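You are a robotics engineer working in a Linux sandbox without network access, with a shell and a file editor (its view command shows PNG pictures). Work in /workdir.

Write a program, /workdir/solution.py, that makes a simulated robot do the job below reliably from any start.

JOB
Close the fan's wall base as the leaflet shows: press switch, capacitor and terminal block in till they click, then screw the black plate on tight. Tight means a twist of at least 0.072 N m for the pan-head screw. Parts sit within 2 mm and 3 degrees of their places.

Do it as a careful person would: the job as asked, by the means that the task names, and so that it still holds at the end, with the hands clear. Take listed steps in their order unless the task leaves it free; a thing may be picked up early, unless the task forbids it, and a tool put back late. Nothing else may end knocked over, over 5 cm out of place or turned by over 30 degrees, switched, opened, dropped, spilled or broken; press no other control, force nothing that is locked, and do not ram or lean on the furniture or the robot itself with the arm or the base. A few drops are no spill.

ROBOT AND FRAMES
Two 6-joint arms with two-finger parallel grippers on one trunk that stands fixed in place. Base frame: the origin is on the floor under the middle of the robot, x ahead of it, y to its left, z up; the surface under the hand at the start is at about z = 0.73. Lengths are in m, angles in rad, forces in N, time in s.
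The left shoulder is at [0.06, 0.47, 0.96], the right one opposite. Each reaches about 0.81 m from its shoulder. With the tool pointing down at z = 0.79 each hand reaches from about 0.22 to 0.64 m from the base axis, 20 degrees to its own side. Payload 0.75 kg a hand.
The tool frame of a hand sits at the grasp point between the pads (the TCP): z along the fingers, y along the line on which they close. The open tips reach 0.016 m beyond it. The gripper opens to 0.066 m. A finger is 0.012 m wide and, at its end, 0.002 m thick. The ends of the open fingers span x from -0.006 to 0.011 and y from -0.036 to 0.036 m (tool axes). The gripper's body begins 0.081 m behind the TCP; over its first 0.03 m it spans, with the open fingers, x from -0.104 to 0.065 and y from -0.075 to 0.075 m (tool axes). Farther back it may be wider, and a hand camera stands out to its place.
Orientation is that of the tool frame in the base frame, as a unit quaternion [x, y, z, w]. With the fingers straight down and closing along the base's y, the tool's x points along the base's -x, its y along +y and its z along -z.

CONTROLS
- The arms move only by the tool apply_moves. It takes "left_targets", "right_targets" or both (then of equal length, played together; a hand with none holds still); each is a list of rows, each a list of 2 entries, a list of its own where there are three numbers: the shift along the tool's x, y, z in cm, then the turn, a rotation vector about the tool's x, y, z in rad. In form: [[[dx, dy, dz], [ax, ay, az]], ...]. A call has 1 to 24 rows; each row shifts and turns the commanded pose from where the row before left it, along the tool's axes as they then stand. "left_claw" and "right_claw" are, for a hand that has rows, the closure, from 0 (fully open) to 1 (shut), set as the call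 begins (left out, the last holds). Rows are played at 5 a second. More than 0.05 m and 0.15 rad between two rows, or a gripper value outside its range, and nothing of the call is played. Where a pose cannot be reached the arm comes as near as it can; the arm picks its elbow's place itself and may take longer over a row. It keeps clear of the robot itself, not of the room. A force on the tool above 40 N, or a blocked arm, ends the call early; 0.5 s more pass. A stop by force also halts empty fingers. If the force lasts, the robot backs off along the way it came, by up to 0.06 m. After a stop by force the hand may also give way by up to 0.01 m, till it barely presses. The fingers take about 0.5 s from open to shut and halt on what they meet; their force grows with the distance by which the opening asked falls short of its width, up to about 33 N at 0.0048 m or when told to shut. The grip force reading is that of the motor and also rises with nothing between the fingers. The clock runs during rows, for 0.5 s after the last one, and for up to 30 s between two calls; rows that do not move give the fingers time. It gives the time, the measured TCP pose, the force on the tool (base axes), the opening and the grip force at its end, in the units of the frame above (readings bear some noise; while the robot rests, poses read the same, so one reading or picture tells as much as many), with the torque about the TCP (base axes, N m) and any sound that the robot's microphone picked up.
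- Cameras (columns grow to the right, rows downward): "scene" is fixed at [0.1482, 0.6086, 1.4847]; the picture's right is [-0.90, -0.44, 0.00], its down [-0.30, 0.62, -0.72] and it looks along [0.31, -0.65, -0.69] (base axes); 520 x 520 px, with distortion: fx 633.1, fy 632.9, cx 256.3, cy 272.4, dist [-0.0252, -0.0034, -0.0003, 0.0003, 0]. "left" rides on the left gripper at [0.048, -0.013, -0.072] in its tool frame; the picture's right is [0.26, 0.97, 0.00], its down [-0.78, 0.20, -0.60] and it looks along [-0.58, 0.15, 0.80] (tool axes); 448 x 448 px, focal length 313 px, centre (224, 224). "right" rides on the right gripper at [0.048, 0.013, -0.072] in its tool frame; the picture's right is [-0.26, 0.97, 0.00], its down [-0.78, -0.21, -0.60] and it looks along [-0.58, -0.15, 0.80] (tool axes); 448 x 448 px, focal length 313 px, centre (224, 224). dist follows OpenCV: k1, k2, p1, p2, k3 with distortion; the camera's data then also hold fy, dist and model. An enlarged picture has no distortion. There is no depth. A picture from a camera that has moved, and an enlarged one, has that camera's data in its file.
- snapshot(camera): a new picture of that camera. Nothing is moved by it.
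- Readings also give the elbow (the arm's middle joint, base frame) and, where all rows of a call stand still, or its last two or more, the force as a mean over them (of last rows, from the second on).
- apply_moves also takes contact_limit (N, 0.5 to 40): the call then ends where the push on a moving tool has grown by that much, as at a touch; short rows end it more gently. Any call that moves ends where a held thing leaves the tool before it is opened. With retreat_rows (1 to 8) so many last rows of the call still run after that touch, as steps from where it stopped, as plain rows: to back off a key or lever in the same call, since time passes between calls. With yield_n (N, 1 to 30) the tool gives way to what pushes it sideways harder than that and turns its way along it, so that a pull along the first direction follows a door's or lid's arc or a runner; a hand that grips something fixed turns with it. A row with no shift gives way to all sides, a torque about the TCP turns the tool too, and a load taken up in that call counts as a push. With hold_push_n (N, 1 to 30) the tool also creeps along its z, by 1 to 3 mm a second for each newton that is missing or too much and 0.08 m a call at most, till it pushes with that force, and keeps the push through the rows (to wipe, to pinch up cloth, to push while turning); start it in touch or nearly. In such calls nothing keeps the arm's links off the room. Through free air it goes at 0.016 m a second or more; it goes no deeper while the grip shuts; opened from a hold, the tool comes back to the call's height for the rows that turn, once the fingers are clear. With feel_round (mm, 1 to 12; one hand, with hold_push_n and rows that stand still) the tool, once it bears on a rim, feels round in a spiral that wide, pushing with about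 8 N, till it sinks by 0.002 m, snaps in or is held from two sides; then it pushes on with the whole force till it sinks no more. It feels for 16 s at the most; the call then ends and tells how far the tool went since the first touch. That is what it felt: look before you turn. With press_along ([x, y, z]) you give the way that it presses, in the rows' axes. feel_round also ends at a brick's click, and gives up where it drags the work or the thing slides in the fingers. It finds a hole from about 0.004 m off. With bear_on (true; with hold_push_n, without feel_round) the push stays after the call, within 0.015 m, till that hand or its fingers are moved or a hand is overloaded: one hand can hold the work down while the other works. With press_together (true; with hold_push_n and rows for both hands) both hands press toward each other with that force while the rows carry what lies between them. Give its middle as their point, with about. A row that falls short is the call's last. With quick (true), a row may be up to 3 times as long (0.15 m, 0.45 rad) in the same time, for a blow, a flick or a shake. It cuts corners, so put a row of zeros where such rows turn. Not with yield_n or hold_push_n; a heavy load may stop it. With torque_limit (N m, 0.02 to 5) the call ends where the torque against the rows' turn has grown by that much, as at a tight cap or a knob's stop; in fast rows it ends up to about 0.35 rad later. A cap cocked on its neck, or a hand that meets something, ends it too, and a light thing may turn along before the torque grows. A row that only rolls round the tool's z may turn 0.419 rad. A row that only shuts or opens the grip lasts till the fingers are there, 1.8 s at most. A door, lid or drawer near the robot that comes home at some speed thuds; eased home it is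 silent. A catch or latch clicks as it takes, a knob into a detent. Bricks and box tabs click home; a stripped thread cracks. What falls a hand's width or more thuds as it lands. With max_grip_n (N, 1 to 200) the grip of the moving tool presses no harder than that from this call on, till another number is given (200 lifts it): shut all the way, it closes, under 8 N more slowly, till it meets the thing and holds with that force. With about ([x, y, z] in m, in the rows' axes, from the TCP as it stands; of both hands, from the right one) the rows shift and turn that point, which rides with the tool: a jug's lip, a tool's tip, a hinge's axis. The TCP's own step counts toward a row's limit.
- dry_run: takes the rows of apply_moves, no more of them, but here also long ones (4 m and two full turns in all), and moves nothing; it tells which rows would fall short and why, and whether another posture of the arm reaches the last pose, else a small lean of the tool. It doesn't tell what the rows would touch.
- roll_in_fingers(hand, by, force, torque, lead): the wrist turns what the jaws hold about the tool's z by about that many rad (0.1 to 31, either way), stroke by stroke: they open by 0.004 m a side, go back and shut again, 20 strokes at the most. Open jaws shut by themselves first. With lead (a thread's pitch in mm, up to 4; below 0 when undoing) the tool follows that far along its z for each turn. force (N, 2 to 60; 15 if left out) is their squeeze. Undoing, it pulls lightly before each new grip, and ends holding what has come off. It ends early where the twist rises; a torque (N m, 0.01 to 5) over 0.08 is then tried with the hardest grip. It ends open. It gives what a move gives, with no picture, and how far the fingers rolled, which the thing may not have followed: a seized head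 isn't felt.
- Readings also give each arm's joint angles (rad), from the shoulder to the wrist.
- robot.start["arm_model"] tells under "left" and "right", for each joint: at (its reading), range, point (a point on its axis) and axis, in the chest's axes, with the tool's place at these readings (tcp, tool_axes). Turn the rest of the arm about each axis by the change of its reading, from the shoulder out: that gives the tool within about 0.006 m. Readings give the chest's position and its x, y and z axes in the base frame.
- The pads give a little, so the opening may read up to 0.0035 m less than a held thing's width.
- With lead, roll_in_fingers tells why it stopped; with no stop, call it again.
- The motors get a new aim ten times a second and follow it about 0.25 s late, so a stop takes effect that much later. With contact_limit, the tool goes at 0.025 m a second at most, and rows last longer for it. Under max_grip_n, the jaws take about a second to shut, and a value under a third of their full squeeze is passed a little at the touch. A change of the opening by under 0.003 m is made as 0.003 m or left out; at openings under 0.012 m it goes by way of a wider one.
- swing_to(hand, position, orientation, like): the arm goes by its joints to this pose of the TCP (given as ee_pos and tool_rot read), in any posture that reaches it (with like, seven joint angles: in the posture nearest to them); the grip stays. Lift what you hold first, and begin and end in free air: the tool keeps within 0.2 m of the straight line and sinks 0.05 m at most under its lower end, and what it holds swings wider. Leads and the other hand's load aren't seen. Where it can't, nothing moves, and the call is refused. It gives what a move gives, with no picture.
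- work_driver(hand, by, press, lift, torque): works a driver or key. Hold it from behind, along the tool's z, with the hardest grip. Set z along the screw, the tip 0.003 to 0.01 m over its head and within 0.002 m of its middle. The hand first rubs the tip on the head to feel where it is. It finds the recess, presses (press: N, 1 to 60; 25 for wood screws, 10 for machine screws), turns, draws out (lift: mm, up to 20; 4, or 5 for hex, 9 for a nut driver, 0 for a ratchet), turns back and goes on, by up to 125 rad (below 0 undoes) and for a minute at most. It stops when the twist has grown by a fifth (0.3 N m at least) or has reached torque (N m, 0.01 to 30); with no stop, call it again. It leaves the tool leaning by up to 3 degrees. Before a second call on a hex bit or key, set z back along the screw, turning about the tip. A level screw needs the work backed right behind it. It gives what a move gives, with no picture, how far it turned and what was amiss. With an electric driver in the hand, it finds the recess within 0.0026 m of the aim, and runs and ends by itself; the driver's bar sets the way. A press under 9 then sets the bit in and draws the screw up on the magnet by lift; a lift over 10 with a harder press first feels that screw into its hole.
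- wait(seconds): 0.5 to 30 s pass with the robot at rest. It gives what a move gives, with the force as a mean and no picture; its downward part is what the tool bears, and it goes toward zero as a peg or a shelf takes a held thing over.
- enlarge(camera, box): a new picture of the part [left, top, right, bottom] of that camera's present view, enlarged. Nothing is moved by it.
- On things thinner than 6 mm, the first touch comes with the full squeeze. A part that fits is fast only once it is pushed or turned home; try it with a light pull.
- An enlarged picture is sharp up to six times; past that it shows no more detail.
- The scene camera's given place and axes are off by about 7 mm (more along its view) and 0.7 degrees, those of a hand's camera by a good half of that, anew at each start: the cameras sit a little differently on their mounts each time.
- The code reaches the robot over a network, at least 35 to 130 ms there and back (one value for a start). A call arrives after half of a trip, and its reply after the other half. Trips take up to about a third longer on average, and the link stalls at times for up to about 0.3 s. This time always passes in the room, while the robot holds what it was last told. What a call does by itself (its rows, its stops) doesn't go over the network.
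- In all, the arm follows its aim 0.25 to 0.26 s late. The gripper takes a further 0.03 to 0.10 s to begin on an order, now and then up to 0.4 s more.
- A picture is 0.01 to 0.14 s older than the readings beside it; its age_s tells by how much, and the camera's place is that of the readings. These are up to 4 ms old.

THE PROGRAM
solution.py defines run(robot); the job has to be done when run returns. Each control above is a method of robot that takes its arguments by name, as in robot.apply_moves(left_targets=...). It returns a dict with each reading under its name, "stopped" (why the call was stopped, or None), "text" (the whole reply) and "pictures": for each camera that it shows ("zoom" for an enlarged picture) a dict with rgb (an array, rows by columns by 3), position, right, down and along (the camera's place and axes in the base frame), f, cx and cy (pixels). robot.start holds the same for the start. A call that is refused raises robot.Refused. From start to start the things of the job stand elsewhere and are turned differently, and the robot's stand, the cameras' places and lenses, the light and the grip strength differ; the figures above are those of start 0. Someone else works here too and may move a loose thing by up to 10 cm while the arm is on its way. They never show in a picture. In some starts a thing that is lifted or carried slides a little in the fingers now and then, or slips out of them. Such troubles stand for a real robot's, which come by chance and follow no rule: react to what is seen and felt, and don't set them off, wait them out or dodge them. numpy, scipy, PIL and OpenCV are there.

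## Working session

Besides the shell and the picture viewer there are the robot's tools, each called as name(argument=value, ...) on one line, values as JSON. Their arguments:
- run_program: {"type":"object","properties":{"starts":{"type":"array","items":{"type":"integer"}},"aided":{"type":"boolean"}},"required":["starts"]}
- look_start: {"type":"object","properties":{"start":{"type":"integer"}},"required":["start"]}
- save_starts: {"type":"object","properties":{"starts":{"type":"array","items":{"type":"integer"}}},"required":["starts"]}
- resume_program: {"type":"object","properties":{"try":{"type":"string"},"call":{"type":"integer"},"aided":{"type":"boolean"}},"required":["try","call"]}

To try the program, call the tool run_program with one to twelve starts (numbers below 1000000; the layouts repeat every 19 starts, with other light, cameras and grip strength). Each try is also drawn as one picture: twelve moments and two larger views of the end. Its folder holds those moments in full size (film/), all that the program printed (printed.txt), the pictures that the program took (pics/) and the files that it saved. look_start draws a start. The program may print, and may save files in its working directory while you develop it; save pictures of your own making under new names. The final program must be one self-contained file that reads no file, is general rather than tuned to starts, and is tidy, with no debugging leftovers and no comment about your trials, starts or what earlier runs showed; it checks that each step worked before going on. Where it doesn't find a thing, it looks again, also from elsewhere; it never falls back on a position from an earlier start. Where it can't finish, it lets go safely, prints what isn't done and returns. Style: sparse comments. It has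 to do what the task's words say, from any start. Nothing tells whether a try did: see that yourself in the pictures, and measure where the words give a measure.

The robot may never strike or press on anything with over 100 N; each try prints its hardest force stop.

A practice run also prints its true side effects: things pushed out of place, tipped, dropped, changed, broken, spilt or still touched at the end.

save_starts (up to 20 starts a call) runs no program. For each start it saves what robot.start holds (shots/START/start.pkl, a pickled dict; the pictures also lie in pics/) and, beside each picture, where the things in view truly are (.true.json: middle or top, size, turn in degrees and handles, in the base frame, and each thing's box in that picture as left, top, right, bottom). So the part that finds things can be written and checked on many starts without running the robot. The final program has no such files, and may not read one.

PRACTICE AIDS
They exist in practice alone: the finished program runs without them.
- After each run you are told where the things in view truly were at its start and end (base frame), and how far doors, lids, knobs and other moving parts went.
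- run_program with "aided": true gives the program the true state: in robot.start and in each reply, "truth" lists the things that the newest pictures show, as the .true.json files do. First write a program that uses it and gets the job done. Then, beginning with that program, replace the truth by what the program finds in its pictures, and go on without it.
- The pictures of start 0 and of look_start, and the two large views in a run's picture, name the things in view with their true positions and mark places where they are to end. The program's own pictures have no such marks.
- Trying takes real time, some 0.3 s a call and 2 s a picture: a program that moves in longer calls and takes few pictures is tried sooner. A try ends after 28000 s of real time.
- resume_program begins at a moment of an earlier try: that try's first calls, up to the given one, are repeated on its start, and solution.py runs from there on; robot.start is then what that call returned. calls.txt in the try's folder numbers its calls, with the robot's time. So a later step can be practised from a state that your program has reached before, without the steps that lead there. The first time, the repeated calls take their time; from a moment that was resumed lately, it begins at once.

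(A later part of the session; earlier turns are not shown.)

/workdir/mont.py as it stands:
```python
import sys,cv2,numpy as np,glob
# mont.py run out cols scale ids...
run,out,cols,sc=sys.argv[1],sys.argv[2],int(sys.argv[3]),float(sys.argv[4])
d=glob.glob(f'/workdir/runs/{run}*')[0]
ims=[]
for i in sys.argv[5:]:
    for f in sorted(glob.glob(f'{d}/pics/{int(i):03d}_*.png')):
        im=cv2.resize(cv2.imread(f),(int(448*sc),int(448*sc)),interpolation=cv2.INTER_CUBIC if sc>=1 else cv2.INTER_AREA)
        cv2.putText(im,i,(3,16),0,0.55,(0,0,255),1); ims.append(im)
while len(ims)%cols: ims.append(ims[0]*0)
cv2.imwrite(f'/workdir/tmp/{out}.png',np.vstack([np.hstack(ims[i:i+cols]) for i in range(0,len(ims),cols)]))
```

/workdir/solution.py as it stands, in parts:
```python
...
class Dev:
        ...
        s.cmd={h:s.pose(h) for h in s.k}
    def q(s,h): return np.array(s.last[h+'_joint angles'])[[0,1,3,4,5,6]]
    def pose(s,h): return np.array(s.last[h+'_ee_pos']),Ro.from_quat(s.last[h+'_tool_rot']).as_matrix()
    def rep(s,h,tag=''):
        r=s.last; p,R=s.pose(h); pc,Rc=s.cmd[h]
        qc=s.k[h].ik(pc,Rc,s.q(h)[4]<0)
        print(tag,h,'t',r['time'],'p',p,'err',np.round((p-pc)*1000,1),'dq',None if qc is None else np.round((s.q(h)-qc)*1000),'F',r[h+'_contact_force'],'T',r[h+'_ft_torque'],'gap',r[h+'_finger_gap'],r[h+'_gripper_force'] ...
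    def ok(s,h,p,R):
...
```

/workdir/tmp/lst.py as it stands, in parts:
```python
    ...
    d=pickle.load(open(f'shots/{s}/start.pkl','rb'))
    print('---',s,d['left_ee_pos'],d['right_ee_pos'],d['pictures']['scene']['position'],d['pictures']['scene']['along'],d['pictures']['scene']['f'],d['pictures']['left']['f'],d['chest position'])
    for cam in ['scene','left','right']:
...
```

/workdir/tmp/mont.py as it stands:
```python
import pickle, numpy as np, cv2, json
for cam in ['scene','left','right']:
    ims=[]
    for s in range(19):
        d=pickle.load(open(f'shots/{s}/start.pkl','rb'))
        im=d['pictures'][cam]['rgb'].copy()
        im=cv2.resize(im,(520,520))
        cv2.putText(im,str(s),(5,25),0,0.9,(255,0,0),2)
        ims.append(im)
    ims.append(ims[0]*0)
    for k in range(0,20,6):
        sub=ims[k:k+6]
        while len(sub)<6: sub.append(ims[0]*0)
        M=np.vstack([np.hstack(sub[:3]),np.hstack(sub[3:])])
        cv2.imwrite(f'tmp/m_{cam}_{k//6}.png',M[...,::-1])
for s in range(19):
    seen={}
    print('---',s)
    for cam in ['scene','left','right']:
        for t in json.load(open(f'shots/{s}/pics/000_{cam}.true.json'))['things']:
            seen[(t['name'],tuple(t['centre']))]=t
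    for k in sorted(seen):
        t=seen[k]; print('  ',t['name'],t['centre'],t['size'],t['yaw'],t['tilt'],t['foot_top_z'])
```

View /workdir/tmp/a.png

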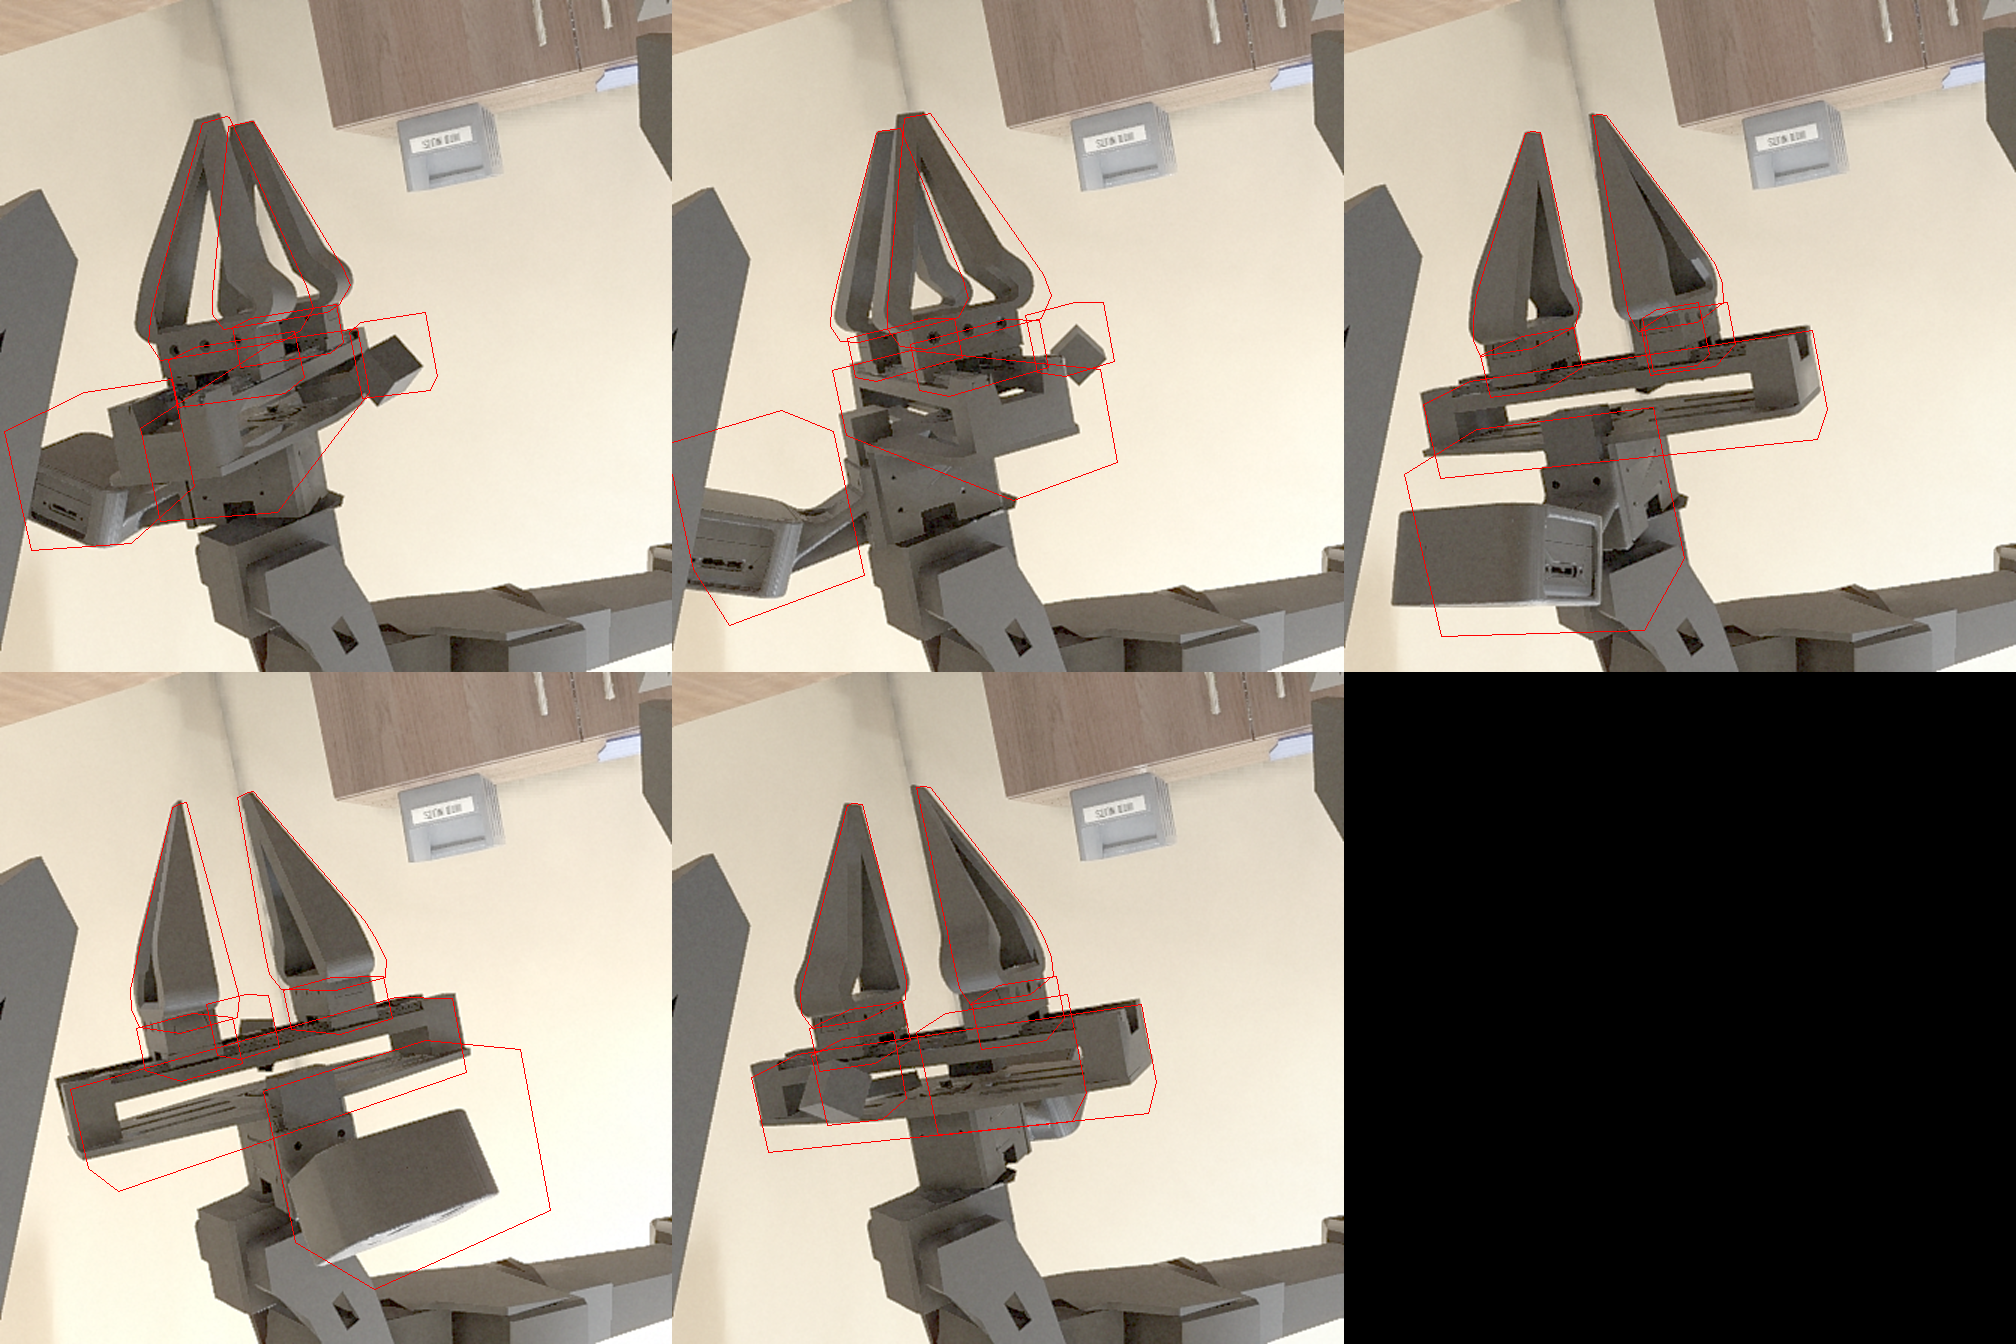

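```bash
cd /workdir
mkdir -p lib; cat > lib/a_geom.py <<'E'
"""Closes the fan's wall base: three parts pressed in, the plate laid on and screwed tight."""
import itertools

import cv2
import numpy as np
from scipy.spatial.transform import Rotation

MM = 1e-3
DEG = np.pi / 180
X, Y, Z = np.eye(3)
TABLE = 0.73


class Trouble(Exception):
    """A step that did not work."""


# Geometry

def rot(v):
    return cv2.Rodrigues(np.asarray(v, float))[0]


def frame(p=(0, 0, 0), R=np.eye(3)):
    T = np.eye(4)
    T[:3, :3], T[:3, 3] = R, p
    return T


def flat_frame(x, y, yaw=0.0, z=TABLE):
    return frame((x, y, z), rot(Z * yaw))


def from_twist(x):
    return frame(x[:3], rot(x[3:]))


def twist(T):
    return np.r_[T[:3, 3], Rotation.from_matrix(T[:3, :3]).as_rotvec()]


def inv(T):
    return np.linalg.inv(T)


def carry(T, points):
    return np.asarray(points) @ np.swapaxes(T[..., :3, :3], -1, -2) + (T[:3, 3] if T.ndim == 2 else T[:, None, :3, 3])


def moved(T, by):
    T = T.copy()
    T[..., :3, 3] += by
    return T


def blend(A, B, share):
    return A @ from_twist(twist(inv(A) @ B) * share)


def yaw_of(T):
    return np.arctan2(T[1, 0], T[0, 0])


def norm(v):
    return np.linalg.norm(v, axis=-1)


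def unit(v):
    return v / (norm(v)[..., None] + 1e-12)


def angle(a, b):
    return np.arccos(np.clip((unit(a) * unit(b)).sum(-1), -1, 1))


def wrap(a):
    return (a + np.pi) % (2 * np.pi) - np.pi


def heading(a):
    return np.array([np.cos(a), np.sin(a), 0.0])


def box(xs, ys, zs):
    """Corners of a box given in mm."""
    return np.array(list(itertools.product(xs, ys, zs))) * MM


def drum(radius, zs, x=0, y=0, n=24):
    """Corners of an upright cylinder given in mm."""
    a = np.arange(n) * 2 * np.pi / n
    return np.vstack([np.c_[x + radius * np.cos(a), y + radius * np.sin(a), np.full(n, z)] for z in zs]) * MM


def line(a, b, n):
    """Points and tangents along a straight edge given in mm."""
    a, b = np.array(a) * MM, np.array(b) * MM
    return np.c_[a + (b - a) * ((np.arange(n) + 0.5) / n)[:, None], np.tile(unit(b - a), (n, 1))]


def arc(centre, radius, n, start=0.0, end=2 * np.pi):
    a = start + (end - start) * (np.arange(n) + 0.5) / n
    return np.c_[(centre + radius * np.c_[np.cos(a), np.sin(a), 0 * a]) * MM, -np.sin(a), np.cos(a), 0 * a]


def outline(corners, n):
    return np.vstack([line(a, b, n) for a, b in zip(corners, np.roll(corners, -1, 0))])


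def oblong(x, y, z, half_x, half_y, n):
    return outline([(x + a * half_x, y + b * half_y, z) for a, b in ((1, -1), (1, 1), (-1, 1), (-1, -1))], n)


def reverse(edges):
    return edges * [1, 1, 1, -1, -1, -1]

E
cat > lib/b_arm.py <<'E'
# The arms

LOW = np.array([-3.054, -1.815, 0.42, -3.054, 0.25, -3.054])
HIGH = np.array([3.054, 1.2217, 3.1067, 3.054, 2.199, 3.054])
STIFFNESS = np.array([200, 360, 330, 105, 100, 25.0])
SAG = np.array([0, 2.8, 3.0, 9.5, 9.8, 18]) * 1e-3
STICTION = np.array([4.5, 8, 10.5, 3, 3.5, 4]) * 1e-3
UPPER_ARM, FOREARM, HAND = np.array([0.05955, 0, 0.3]), 0.3, 0.1997
MOUNTS = {"left": (0.0483, -0.0128, -0.0729, -0.5440, -0.4187, 1.2639),
          "right": (0.0483, 0.0128, -0.0726, -0.4487, -0.5825, 1.7595)}
WIDEST = 0.066
TIP = np.array([4.1, 0, 15.4]) * MM
DOWN = np.diag([-1.0, 1, -1])


def leaning(toward, lean, roll=0.0):
    """Tool axes: pointing down, leaning toward a heading, rolled about the fingers."""
    return rot(Z * toward) @ rot(-Y * lean) @ DOWN @ rot(Z * roll)


class Arm:
    """Kinematics and servo model of one arm. Its joint vectors are the motors' readings."""

    def __init__(self, side, start):
        self.side = side
        self.sign = -1.0 if side == "left" else 1.0
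        self.shoulder = np.array(start["chest position"]) + (0.06, -0.47 * self.sign, 0)
        self.mount = from_twist(np.array(MOUNTS[side]))
        self.errors = np.zeros(19)
        self.white = np.ones(3, np.float32)
        self.trim = np.zeros((3, 6))
        self.held = None
        self.read(start)
        self.command = self.q.copy()

    def chain(self, q):
        """Joint axes, points on them and the tool's pose."""
        R, p = np.eye(3), self.shoulder
        axes, points = [], []
        links = (0 * Z, UPPER_ARM, FOREARM * Z, 0 * Z, 0 * Z, HAND * Z)
        for a, axis, link in zip(q, (self.sign * Z, Y, Y, self.sign * Z, Y, self.sign * Z), links):
            axes.append(R @ axis)
            points.append(p)
            R = R @ rot(axis * a)
            p = p + R @ link
        return np.array(axes), np.array(points), frame(p, R)

    def jacobian(self, q, point=(0, 0, 0)):
        axes, points, T = self.chain(q)
        return np.c_[np.cross(axes, carry(T, point) - points), axes].T

    def weight(self, q):
        """Gravity's torque on each joint."""
        axes, p, T = self.chain(q)
        mass = np.array([0, 0.79, 0.32, 0.41, 0.115, 0.6])
        centres = np.array([p[0], p[1] + 0.68 * (p[2] - p[1]), p[2] + 0.35 * (p[3] - p[2]), p[2] + 0.84 * (p[3] - p[2]),
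                            p[3] + 0.047 * T[:3, 2], carry(T, (-0.022, 0, -0.09))])
        moment = np.cumsum((mass[:, None] * centres)[::-1], 0)[::-1] - np.cumsum(mass[::-1])[::-1, None] * p
        return -9.81 * (moment[:, 1] * axes[:, 0] - moment[:, 0] * axes[:, 1])

    def solve(self, T):
        """True joint angles for one or many poses, NaN beyond reach."""
        R = T[..., :3, :3]
        w = T[..., :3, 3] - HAND * R[..., 2] - self.shoulder - self.errors[18] * Z
        a, b, crank = norm(UPPER_ARM), FOREARM, np.arctan2(UPPER_ARM[0], UPPER_ARM[2])
        cosine = ((w ** 2).sum(-1) - a * a - b * b) / (2 * a * b)
        bend = np.arccos(np.where(abs(cosine) <= 1, cosine, np.nan))
        pan = np.arctan2(w[..., 1], w[..., 0])
        rise = np.arctan2(norm(w[..., :2]), w[..., 2]) - np.arctan2(b * np.sin(bend), a + b * np.cos(bend))
        pitch = rise + bend
        along = np.stack([np.cos(pan) * np.sin(pitch), np.sin(pan) * np.sin(pitch), np.cos(pitch)], -1)
        across = np.stack([-np.sin(pan), np.cos(pan), 0 * pan], -1)
        M = np.stack([np.cross(across, along), across, along], -2) @ R
        return np.stack([self.sign * pan, rise - crank, bend + crank, self.sign * np.arctan2(M[..., 1, 2], M[..., 0, 2]),
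                         np.arccos(np.clip(M[..., 2, 2], -1, 1)), self.sign * np.arctan2(M[..., 2, 1], -M[..., 2, 0])], -1)

    def slack(self, T):
        """How far the poses lie from the nearest joint limit; negative beyond reach."""
        q = self.solve(T) - self.errors[:6]
        return np.nan_to_num(np.minimum(q - LOW, HIGH - q).min(-1), nan=-1.0)

    def joints(self, T):
        if self.slack(T) < 0:
            raise Trouble(f"a place is beyond the {self.side} arm's reach")
        q = self.solve(T)
        return q - self.errors[:6] - self.errors[6:12] * self.weight(q - self.errors[:6])

    def pose(self, q=None, errors=None):
        """Where the tool truly is at these readings."""
        q = self.q if q is None else q
        e = self.errors if errors is None else errors
        return moved(self.chain(q + e[:6] + e[6:12] * self.weight(q))[2], e[18] * Z)

    def lens(self, errors=None):
        return self.mount @ from_twist((self.errors if errors is None else errors)[12:18])

    def read(self, reply):
        """Take the coarse joint readings and sharpen them with the tool's reading."""
        q = np.delete(reply[self.side + "_joint angles"], 2)
        T = self.chain(q)[2]
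        turn = (Rotation.from_quat(reply[self.side + "_tool_rot"]) * Rotation.from_matrix(T[:3, :3].T)).as_rotvec()
        weights = np.repeat([8, 0.5], 3)
        miss = np.r_[reply[self.side + "_ee_pos"] - T[:3, 3], turn] * weights
        J = self.jacobian(q) * weights[:, None]
        self.q = q + np.linalg.solve(J.T @ J + np.eye(6), J.T @ miss)
        self.gap = reply[self.side + "_finger_gap"]
        self.squeeze = reply[self.side + "_gripper_force"]

    def aim(self, q, way):
        """The command under which the joints come to rest at q, each arriving the given way."""
        g = self.weight(q)
        friction = STICTION + np.array([0, 0.9e-3, 0, 0, 0, 0]) * abs(g)
        return q - SAG * g + way * friction + self.trim[way.astype(int), np.arange(6)]

    def learn(self, q, way):
        """Trim the servo model by what the last free move fell short."""
        miss = np.clip(q - self.q, -0.006, 0.006)
        self.trim[way.astype(int), np.arange(6)] += 0.7 * miss * (way != 0)
        self.trim = np.clip(self.trim, -0.012, 0.012)

E
cat > lib/c_vision.py <<'E'
# Pictures

def sample(image, uv):
    flat = np.asarray(uv, np.float32).reshape(-1, 2)
    grid = np.vstack([flat, np.zeros((512 - len(flat) % 512, 2), np.float32)]).reshape(-1, 512, 2)
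    values = cv2.remap(image, grid, None, cv2.INTER_LINEAR, borderMode=cv2.BORDER_REPLICATE)
    return values.reshape((-1,) + image.shape[2:])[:len(flat)].reshape(uv.shape[:-1] + image.shape[2:])


def blur(image, sigma):
    return cv2.GaussianBlur(image, (0, 0), sigma)


def finger_sections(gap, side):
    """Corners of a finger's cross-sections, from its tip to its root, in the tool's frame."""
    sections = ((15.4, -0.8, 9, 0, 2.4), (-25, -15.5, 17.2, 4, 19.8), (-42, -22, 21, 6, 27), (-50, -25, 27, 6.5, 29),
                (-58, -27, 28, 7, 30), (-81, -24, 22, 8, 32))
    return np.array([box((x0, x1), side * (np.array((y0, y1)) + gap / 2 / MM), (z,)) for z, x0, x1, y0, y1 in sections])


TONES = {
    "light": lambda r, g, b: np.log(b + 20),
    "dark": lambda r, g, b: -np.log(r + g + b + 45),
    "grey": lambda r, g, b: np.clip(np.log((b + 12) / (r + 12)), -0.45, -0.05) * 2.5,
    "yellow": lambda r, g, b: np.log((r + g + 24) / (2 * b + 24)),
    "blue": lambda r, g, b: np.log((b + 12) / (r + 12)),
}


class View:
    """A picture with its camera's pose."""

    def __init__(self, picture, pose, white=1.0):
        self.rgb = picture["rgb"].astype(np.float32) / white
        self.size = len(self.rgb)
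        self.f = picture["f"]
        self.centre = np.array([picture["cx"], picture["cy"]]) - 0.5
        self.pose = pose
        self.hidden = np.zeros(self.rgb.shape[:2], np.uint8)
        self.tones = {}

    def tone(self, name):
        if name not in self.tones:
            self.tones[name] = TONES[name](*cv2.split(blur(self.rgb, 0.8))).astype(np.float32)
        return self.tones[name]

    def local(self, points):
        return (points - self.pose[:3, 3]) @ self.pose[:3, :3]

    def project(self, points):
        v = self.local(points)
        return self.centre + self.f * v[..., :2] / np.maximum(v[..., 2:], 0.004)

    def scale(self, point):
        """Pixels per metre at a point."""
        return self.f / max(self.local(point)[2], 0.01)

    def rays(self, uv):
        v = (np.asarray(uv) - self.centre) / self.f
        return np.concatenate([v, np.ones(v.shape[:-1] + (1,))], -1) @ self.pose[:3, :3].T

    def on_level(self, uv, z):
        rays = self.rays(uv)
        return self.pose[:3, 3] + rays * (z - self.pose[2, 3]) / np.minimum(rays[..., 2:], -1e-3)

    def mask(self, solids, grow=0):
        mask = np.zeros_like(self.hidden)
        for corners in solids:
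            uv = np.clip(self.project(corners), -2e4, 2e4)
            cv2.fillConvexPoly(mask, cv2.convexHull(np.round(uv * 8).astype(np.int32)), 1, shift=3)
        if grow >= 1:
            mask = cv2.dilate(mask, cv2.getStructuringElement(cv2.MORPH_ELLIPSE, (2 * int(grow) + 1,) * 2))
        return mask

    def hide_fingers(self, tool, gap, margin):
        pieces = [carry(tool, s[i:i + 2].reshape(-1, 3))
                  for s in (finger_sections(gap, -1), finger_sections(gap, 1)) for i in range(4)]
        self.hidden = self.mask(pieces, 2 + min(margin * self.f / 0.09, 25))

    def shows(self, uv, border=1):
        inside = (uv.min(-1) >= border) & (uv.max(-1) < self.size - 1 - border)
        u = np.clip(uv, 0, self.size - 1).astype(int)
        return inside & (self.hidden[u[..., 1], u[..., 0]] == 0)

    def find_edges(self, points, tangents, tone, reach):
        """Where, across each edge, the tone rises most toward its left; with normals and strengths."""
        uv = self.project(points)
        along = unit(self.project(points + 1e-4 * tangents) - uv)
        normal = np.c_[along[:, 1], -along[:, 0]]
        steps = np.linspace(-reach - 1, reach + 1, int(min(4 * reach, 40)) + 5)
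        across = uv[:, None] + normal[:, None] * steps[:, None]
        profile = sum(sample(self.tone(tone), across + k * along[:, None]) for k in (-1.2, 0, 1.2)) / 3
        spacing = steps[1] - steps[0]
        rise, steps = (profile[:, 2:] - profile[:, :-2]) / (2 * spacing), steps[1:-1]
        peaks = (rise[:, 1:-1] >= rise[:, 2:]) & (rise[:, 1:-1] >= rise[:, :-2])
        k = np.argmax(peaks * rise[:, 1:-1] * np.exp(-0.5 * (steps[1:-1] / reach) ** 2), 1) + 1
        i = np.arange(len(k))
        a, b, c = rise[i, k - 1], rise[i, k], rise[i, k + 1]
        offset = steps[k] + spacing * np.clip(0.5 * (a - c) / np.minimum(a - 2 * b + c, -1e-9), -1, 1)
        found = uv + normal * offset[:, None]
        return found, normal, b * peaks[i, k - 1] * self.shows(found)


def fit(edges, views, T, spread, reaches, floor=0.025):
    """Fit a model's pose to the edges in some views.

    edges(view, T) lists (tone, points and tangents in the model's frame); spread is the covariance of T, as a twist
    in that frame; reaches are the search widths in m. Gives the pose, its information and the share of edges met.
    """
    first, prior = T, np.linalg.inv(spread)
    information, share = np.zeros((6, 6)), 0.0
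    for reach in reaches:
        matches, total = [], 0
        for view in views:
            for tone, E in edges(view, T):
                E = E[view.shows(view.project(carry(T, E[:, :3])), 3)]
                if len(E):
                    points = carry(T, E[:, :3])
                    pixels = max(1.5, reach * view.scale(points.mean(0)))
                    found, normal, strength = view.find_edges(points, E[:, 3:] @ T[:3, :3].T, tone, pixels)
                    ok = strength > floor
                    matches.append((view, E[ok, :3], found[ok], normal[ok], pixels))
                    total += len(E)
        if total < 8:
            return T, np.zeros((6, 6)), 0.0
        for _ in range(3):
            information, gradient, met = np.zeros((6, 6)), np.zeros(6), 0
            for view, P, found, normal, pixels in matches:
                v = view.local(carry(T, P))
                miss = ((view.centre + view.f * v[:, :2] / v[:, 2:] - found) * normal).sum(1)
                pull = np.c_[normal, -(normal * v[:, :2]).sum(1) / v[:, 2]] * view.f / v[:, 2:]
                pull = pull @ view.pose[:3, :3].T @ T[:3, :3]
                J = np.c_[pull, np.cross(P, pull)]
                weight = 1 / (1 + (3 * miss / pixels) ** 2) ** 1.5 / (0.5 * pixels) ** 2
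                information += J.T @ (J * weight[:, None])
                gradient += J.T @ (miss * weight)
                met += (abs(miss) < 0.6 * pixels).sum()
            T = T @ from_twist(-np.linalg.solve(information + prior, gradient + prior @ twist(inv(first) @ T)))
        share = met / total
    return T, information, share


def spread_of(shift, turn):
    return np.diag(np.r_[np.ones(3) * shift, np.ones(3) * turn] ** 2)


def finger_edges(gap):
    edges = []
    for side in (-1, 1):
        corners = np.array([(17.2, 19.7, -25), (9.2, 2.9, 14.2), (8.0, -0.1, 15.35), (0.2, -0.1, 15.4),
                            (-1.45, 0.1, 13.6), (-22.8, 6.13, -45)])
        corners = (corners + Y * gap / 2 / MM) * (1, side, 1)
        E = np.vstack([line(corners[0], corners[1], 24), line(corners[2], corners[3], 12), line(corners[4], corners[5], 36)])
        edges.append(E if side > 0 else reverse(E))
    return np.vstack(edges)


def match_fingers(view, edges):
    """The shift of the tool under which its fingers' outline lies best on a view's edges."""
    tone = blur(view.tone("dark"), 1.5)
    steps = np.arange(-9, 9.1, 0.9) * MM
    shifts = np.array(list(itertools.product(steps, repeat=3)))
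    uv = view.project(edges[::2, :3] + shifts[:, None])
    along = unit(view.project(edges[::2, :3] + 1e-4 * edges[::2, 3:]) - view.project(edges[::2, :3]))
    normal = 2 * np.c_[along[:, 1], -along[:, 0]]
    rise = np.clip(sample(tone, uv + normal) - sample(tone, uv - normal), -0.3, 0.3)
    return frame(shifts[np.argmax((rise * view.shows(uv)).sum(1))])

E
cat > mk.py <<'E'
"""mk.py [--final] [extra files]: concatenates lib/[a-y]_*.py (+extras) into solution.py (or OUT=...)"""
import sys,glob,re,os
args=sys.argv[1:]; final='--final' in args; args=[a for a in args if a!='--final']
files=sorted(glob.glob('/workdir/lib/[a-y]_*.py'))+([] if final else ['/workdir/lib/z_dev.py'])+args
out='\n'.join(open(f).read().rstrip('\n')+'\n\n' for f in files)
if final: out=''.join(l for l in out.splitlines(True) if not l.rstrip().endswith('# dbg'))
open(os.environ.get('OUT','/workdir/solution.py'),'w').write(out.rstrip('\n')+'\n')
E
python mont.py 006_start1 a 6 0.6 $(seq 1 40); python - <<'E'
import cv2,numpy as np
ims=[cv2.resize(cv2.imread(f'/workdir/shots/{s}/pics/000_scene.png'),(390,390),interpolation=cv2.INTER_AREA) for s in range(19)]
ims.append(ims[0]*0)
cv2.imwrite('/workdir/tmp/b.png',np.vstack([np.hstack(ims[i:i+5]) for i in range(0,20,5)]))
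E
```

```text
(no output)
```

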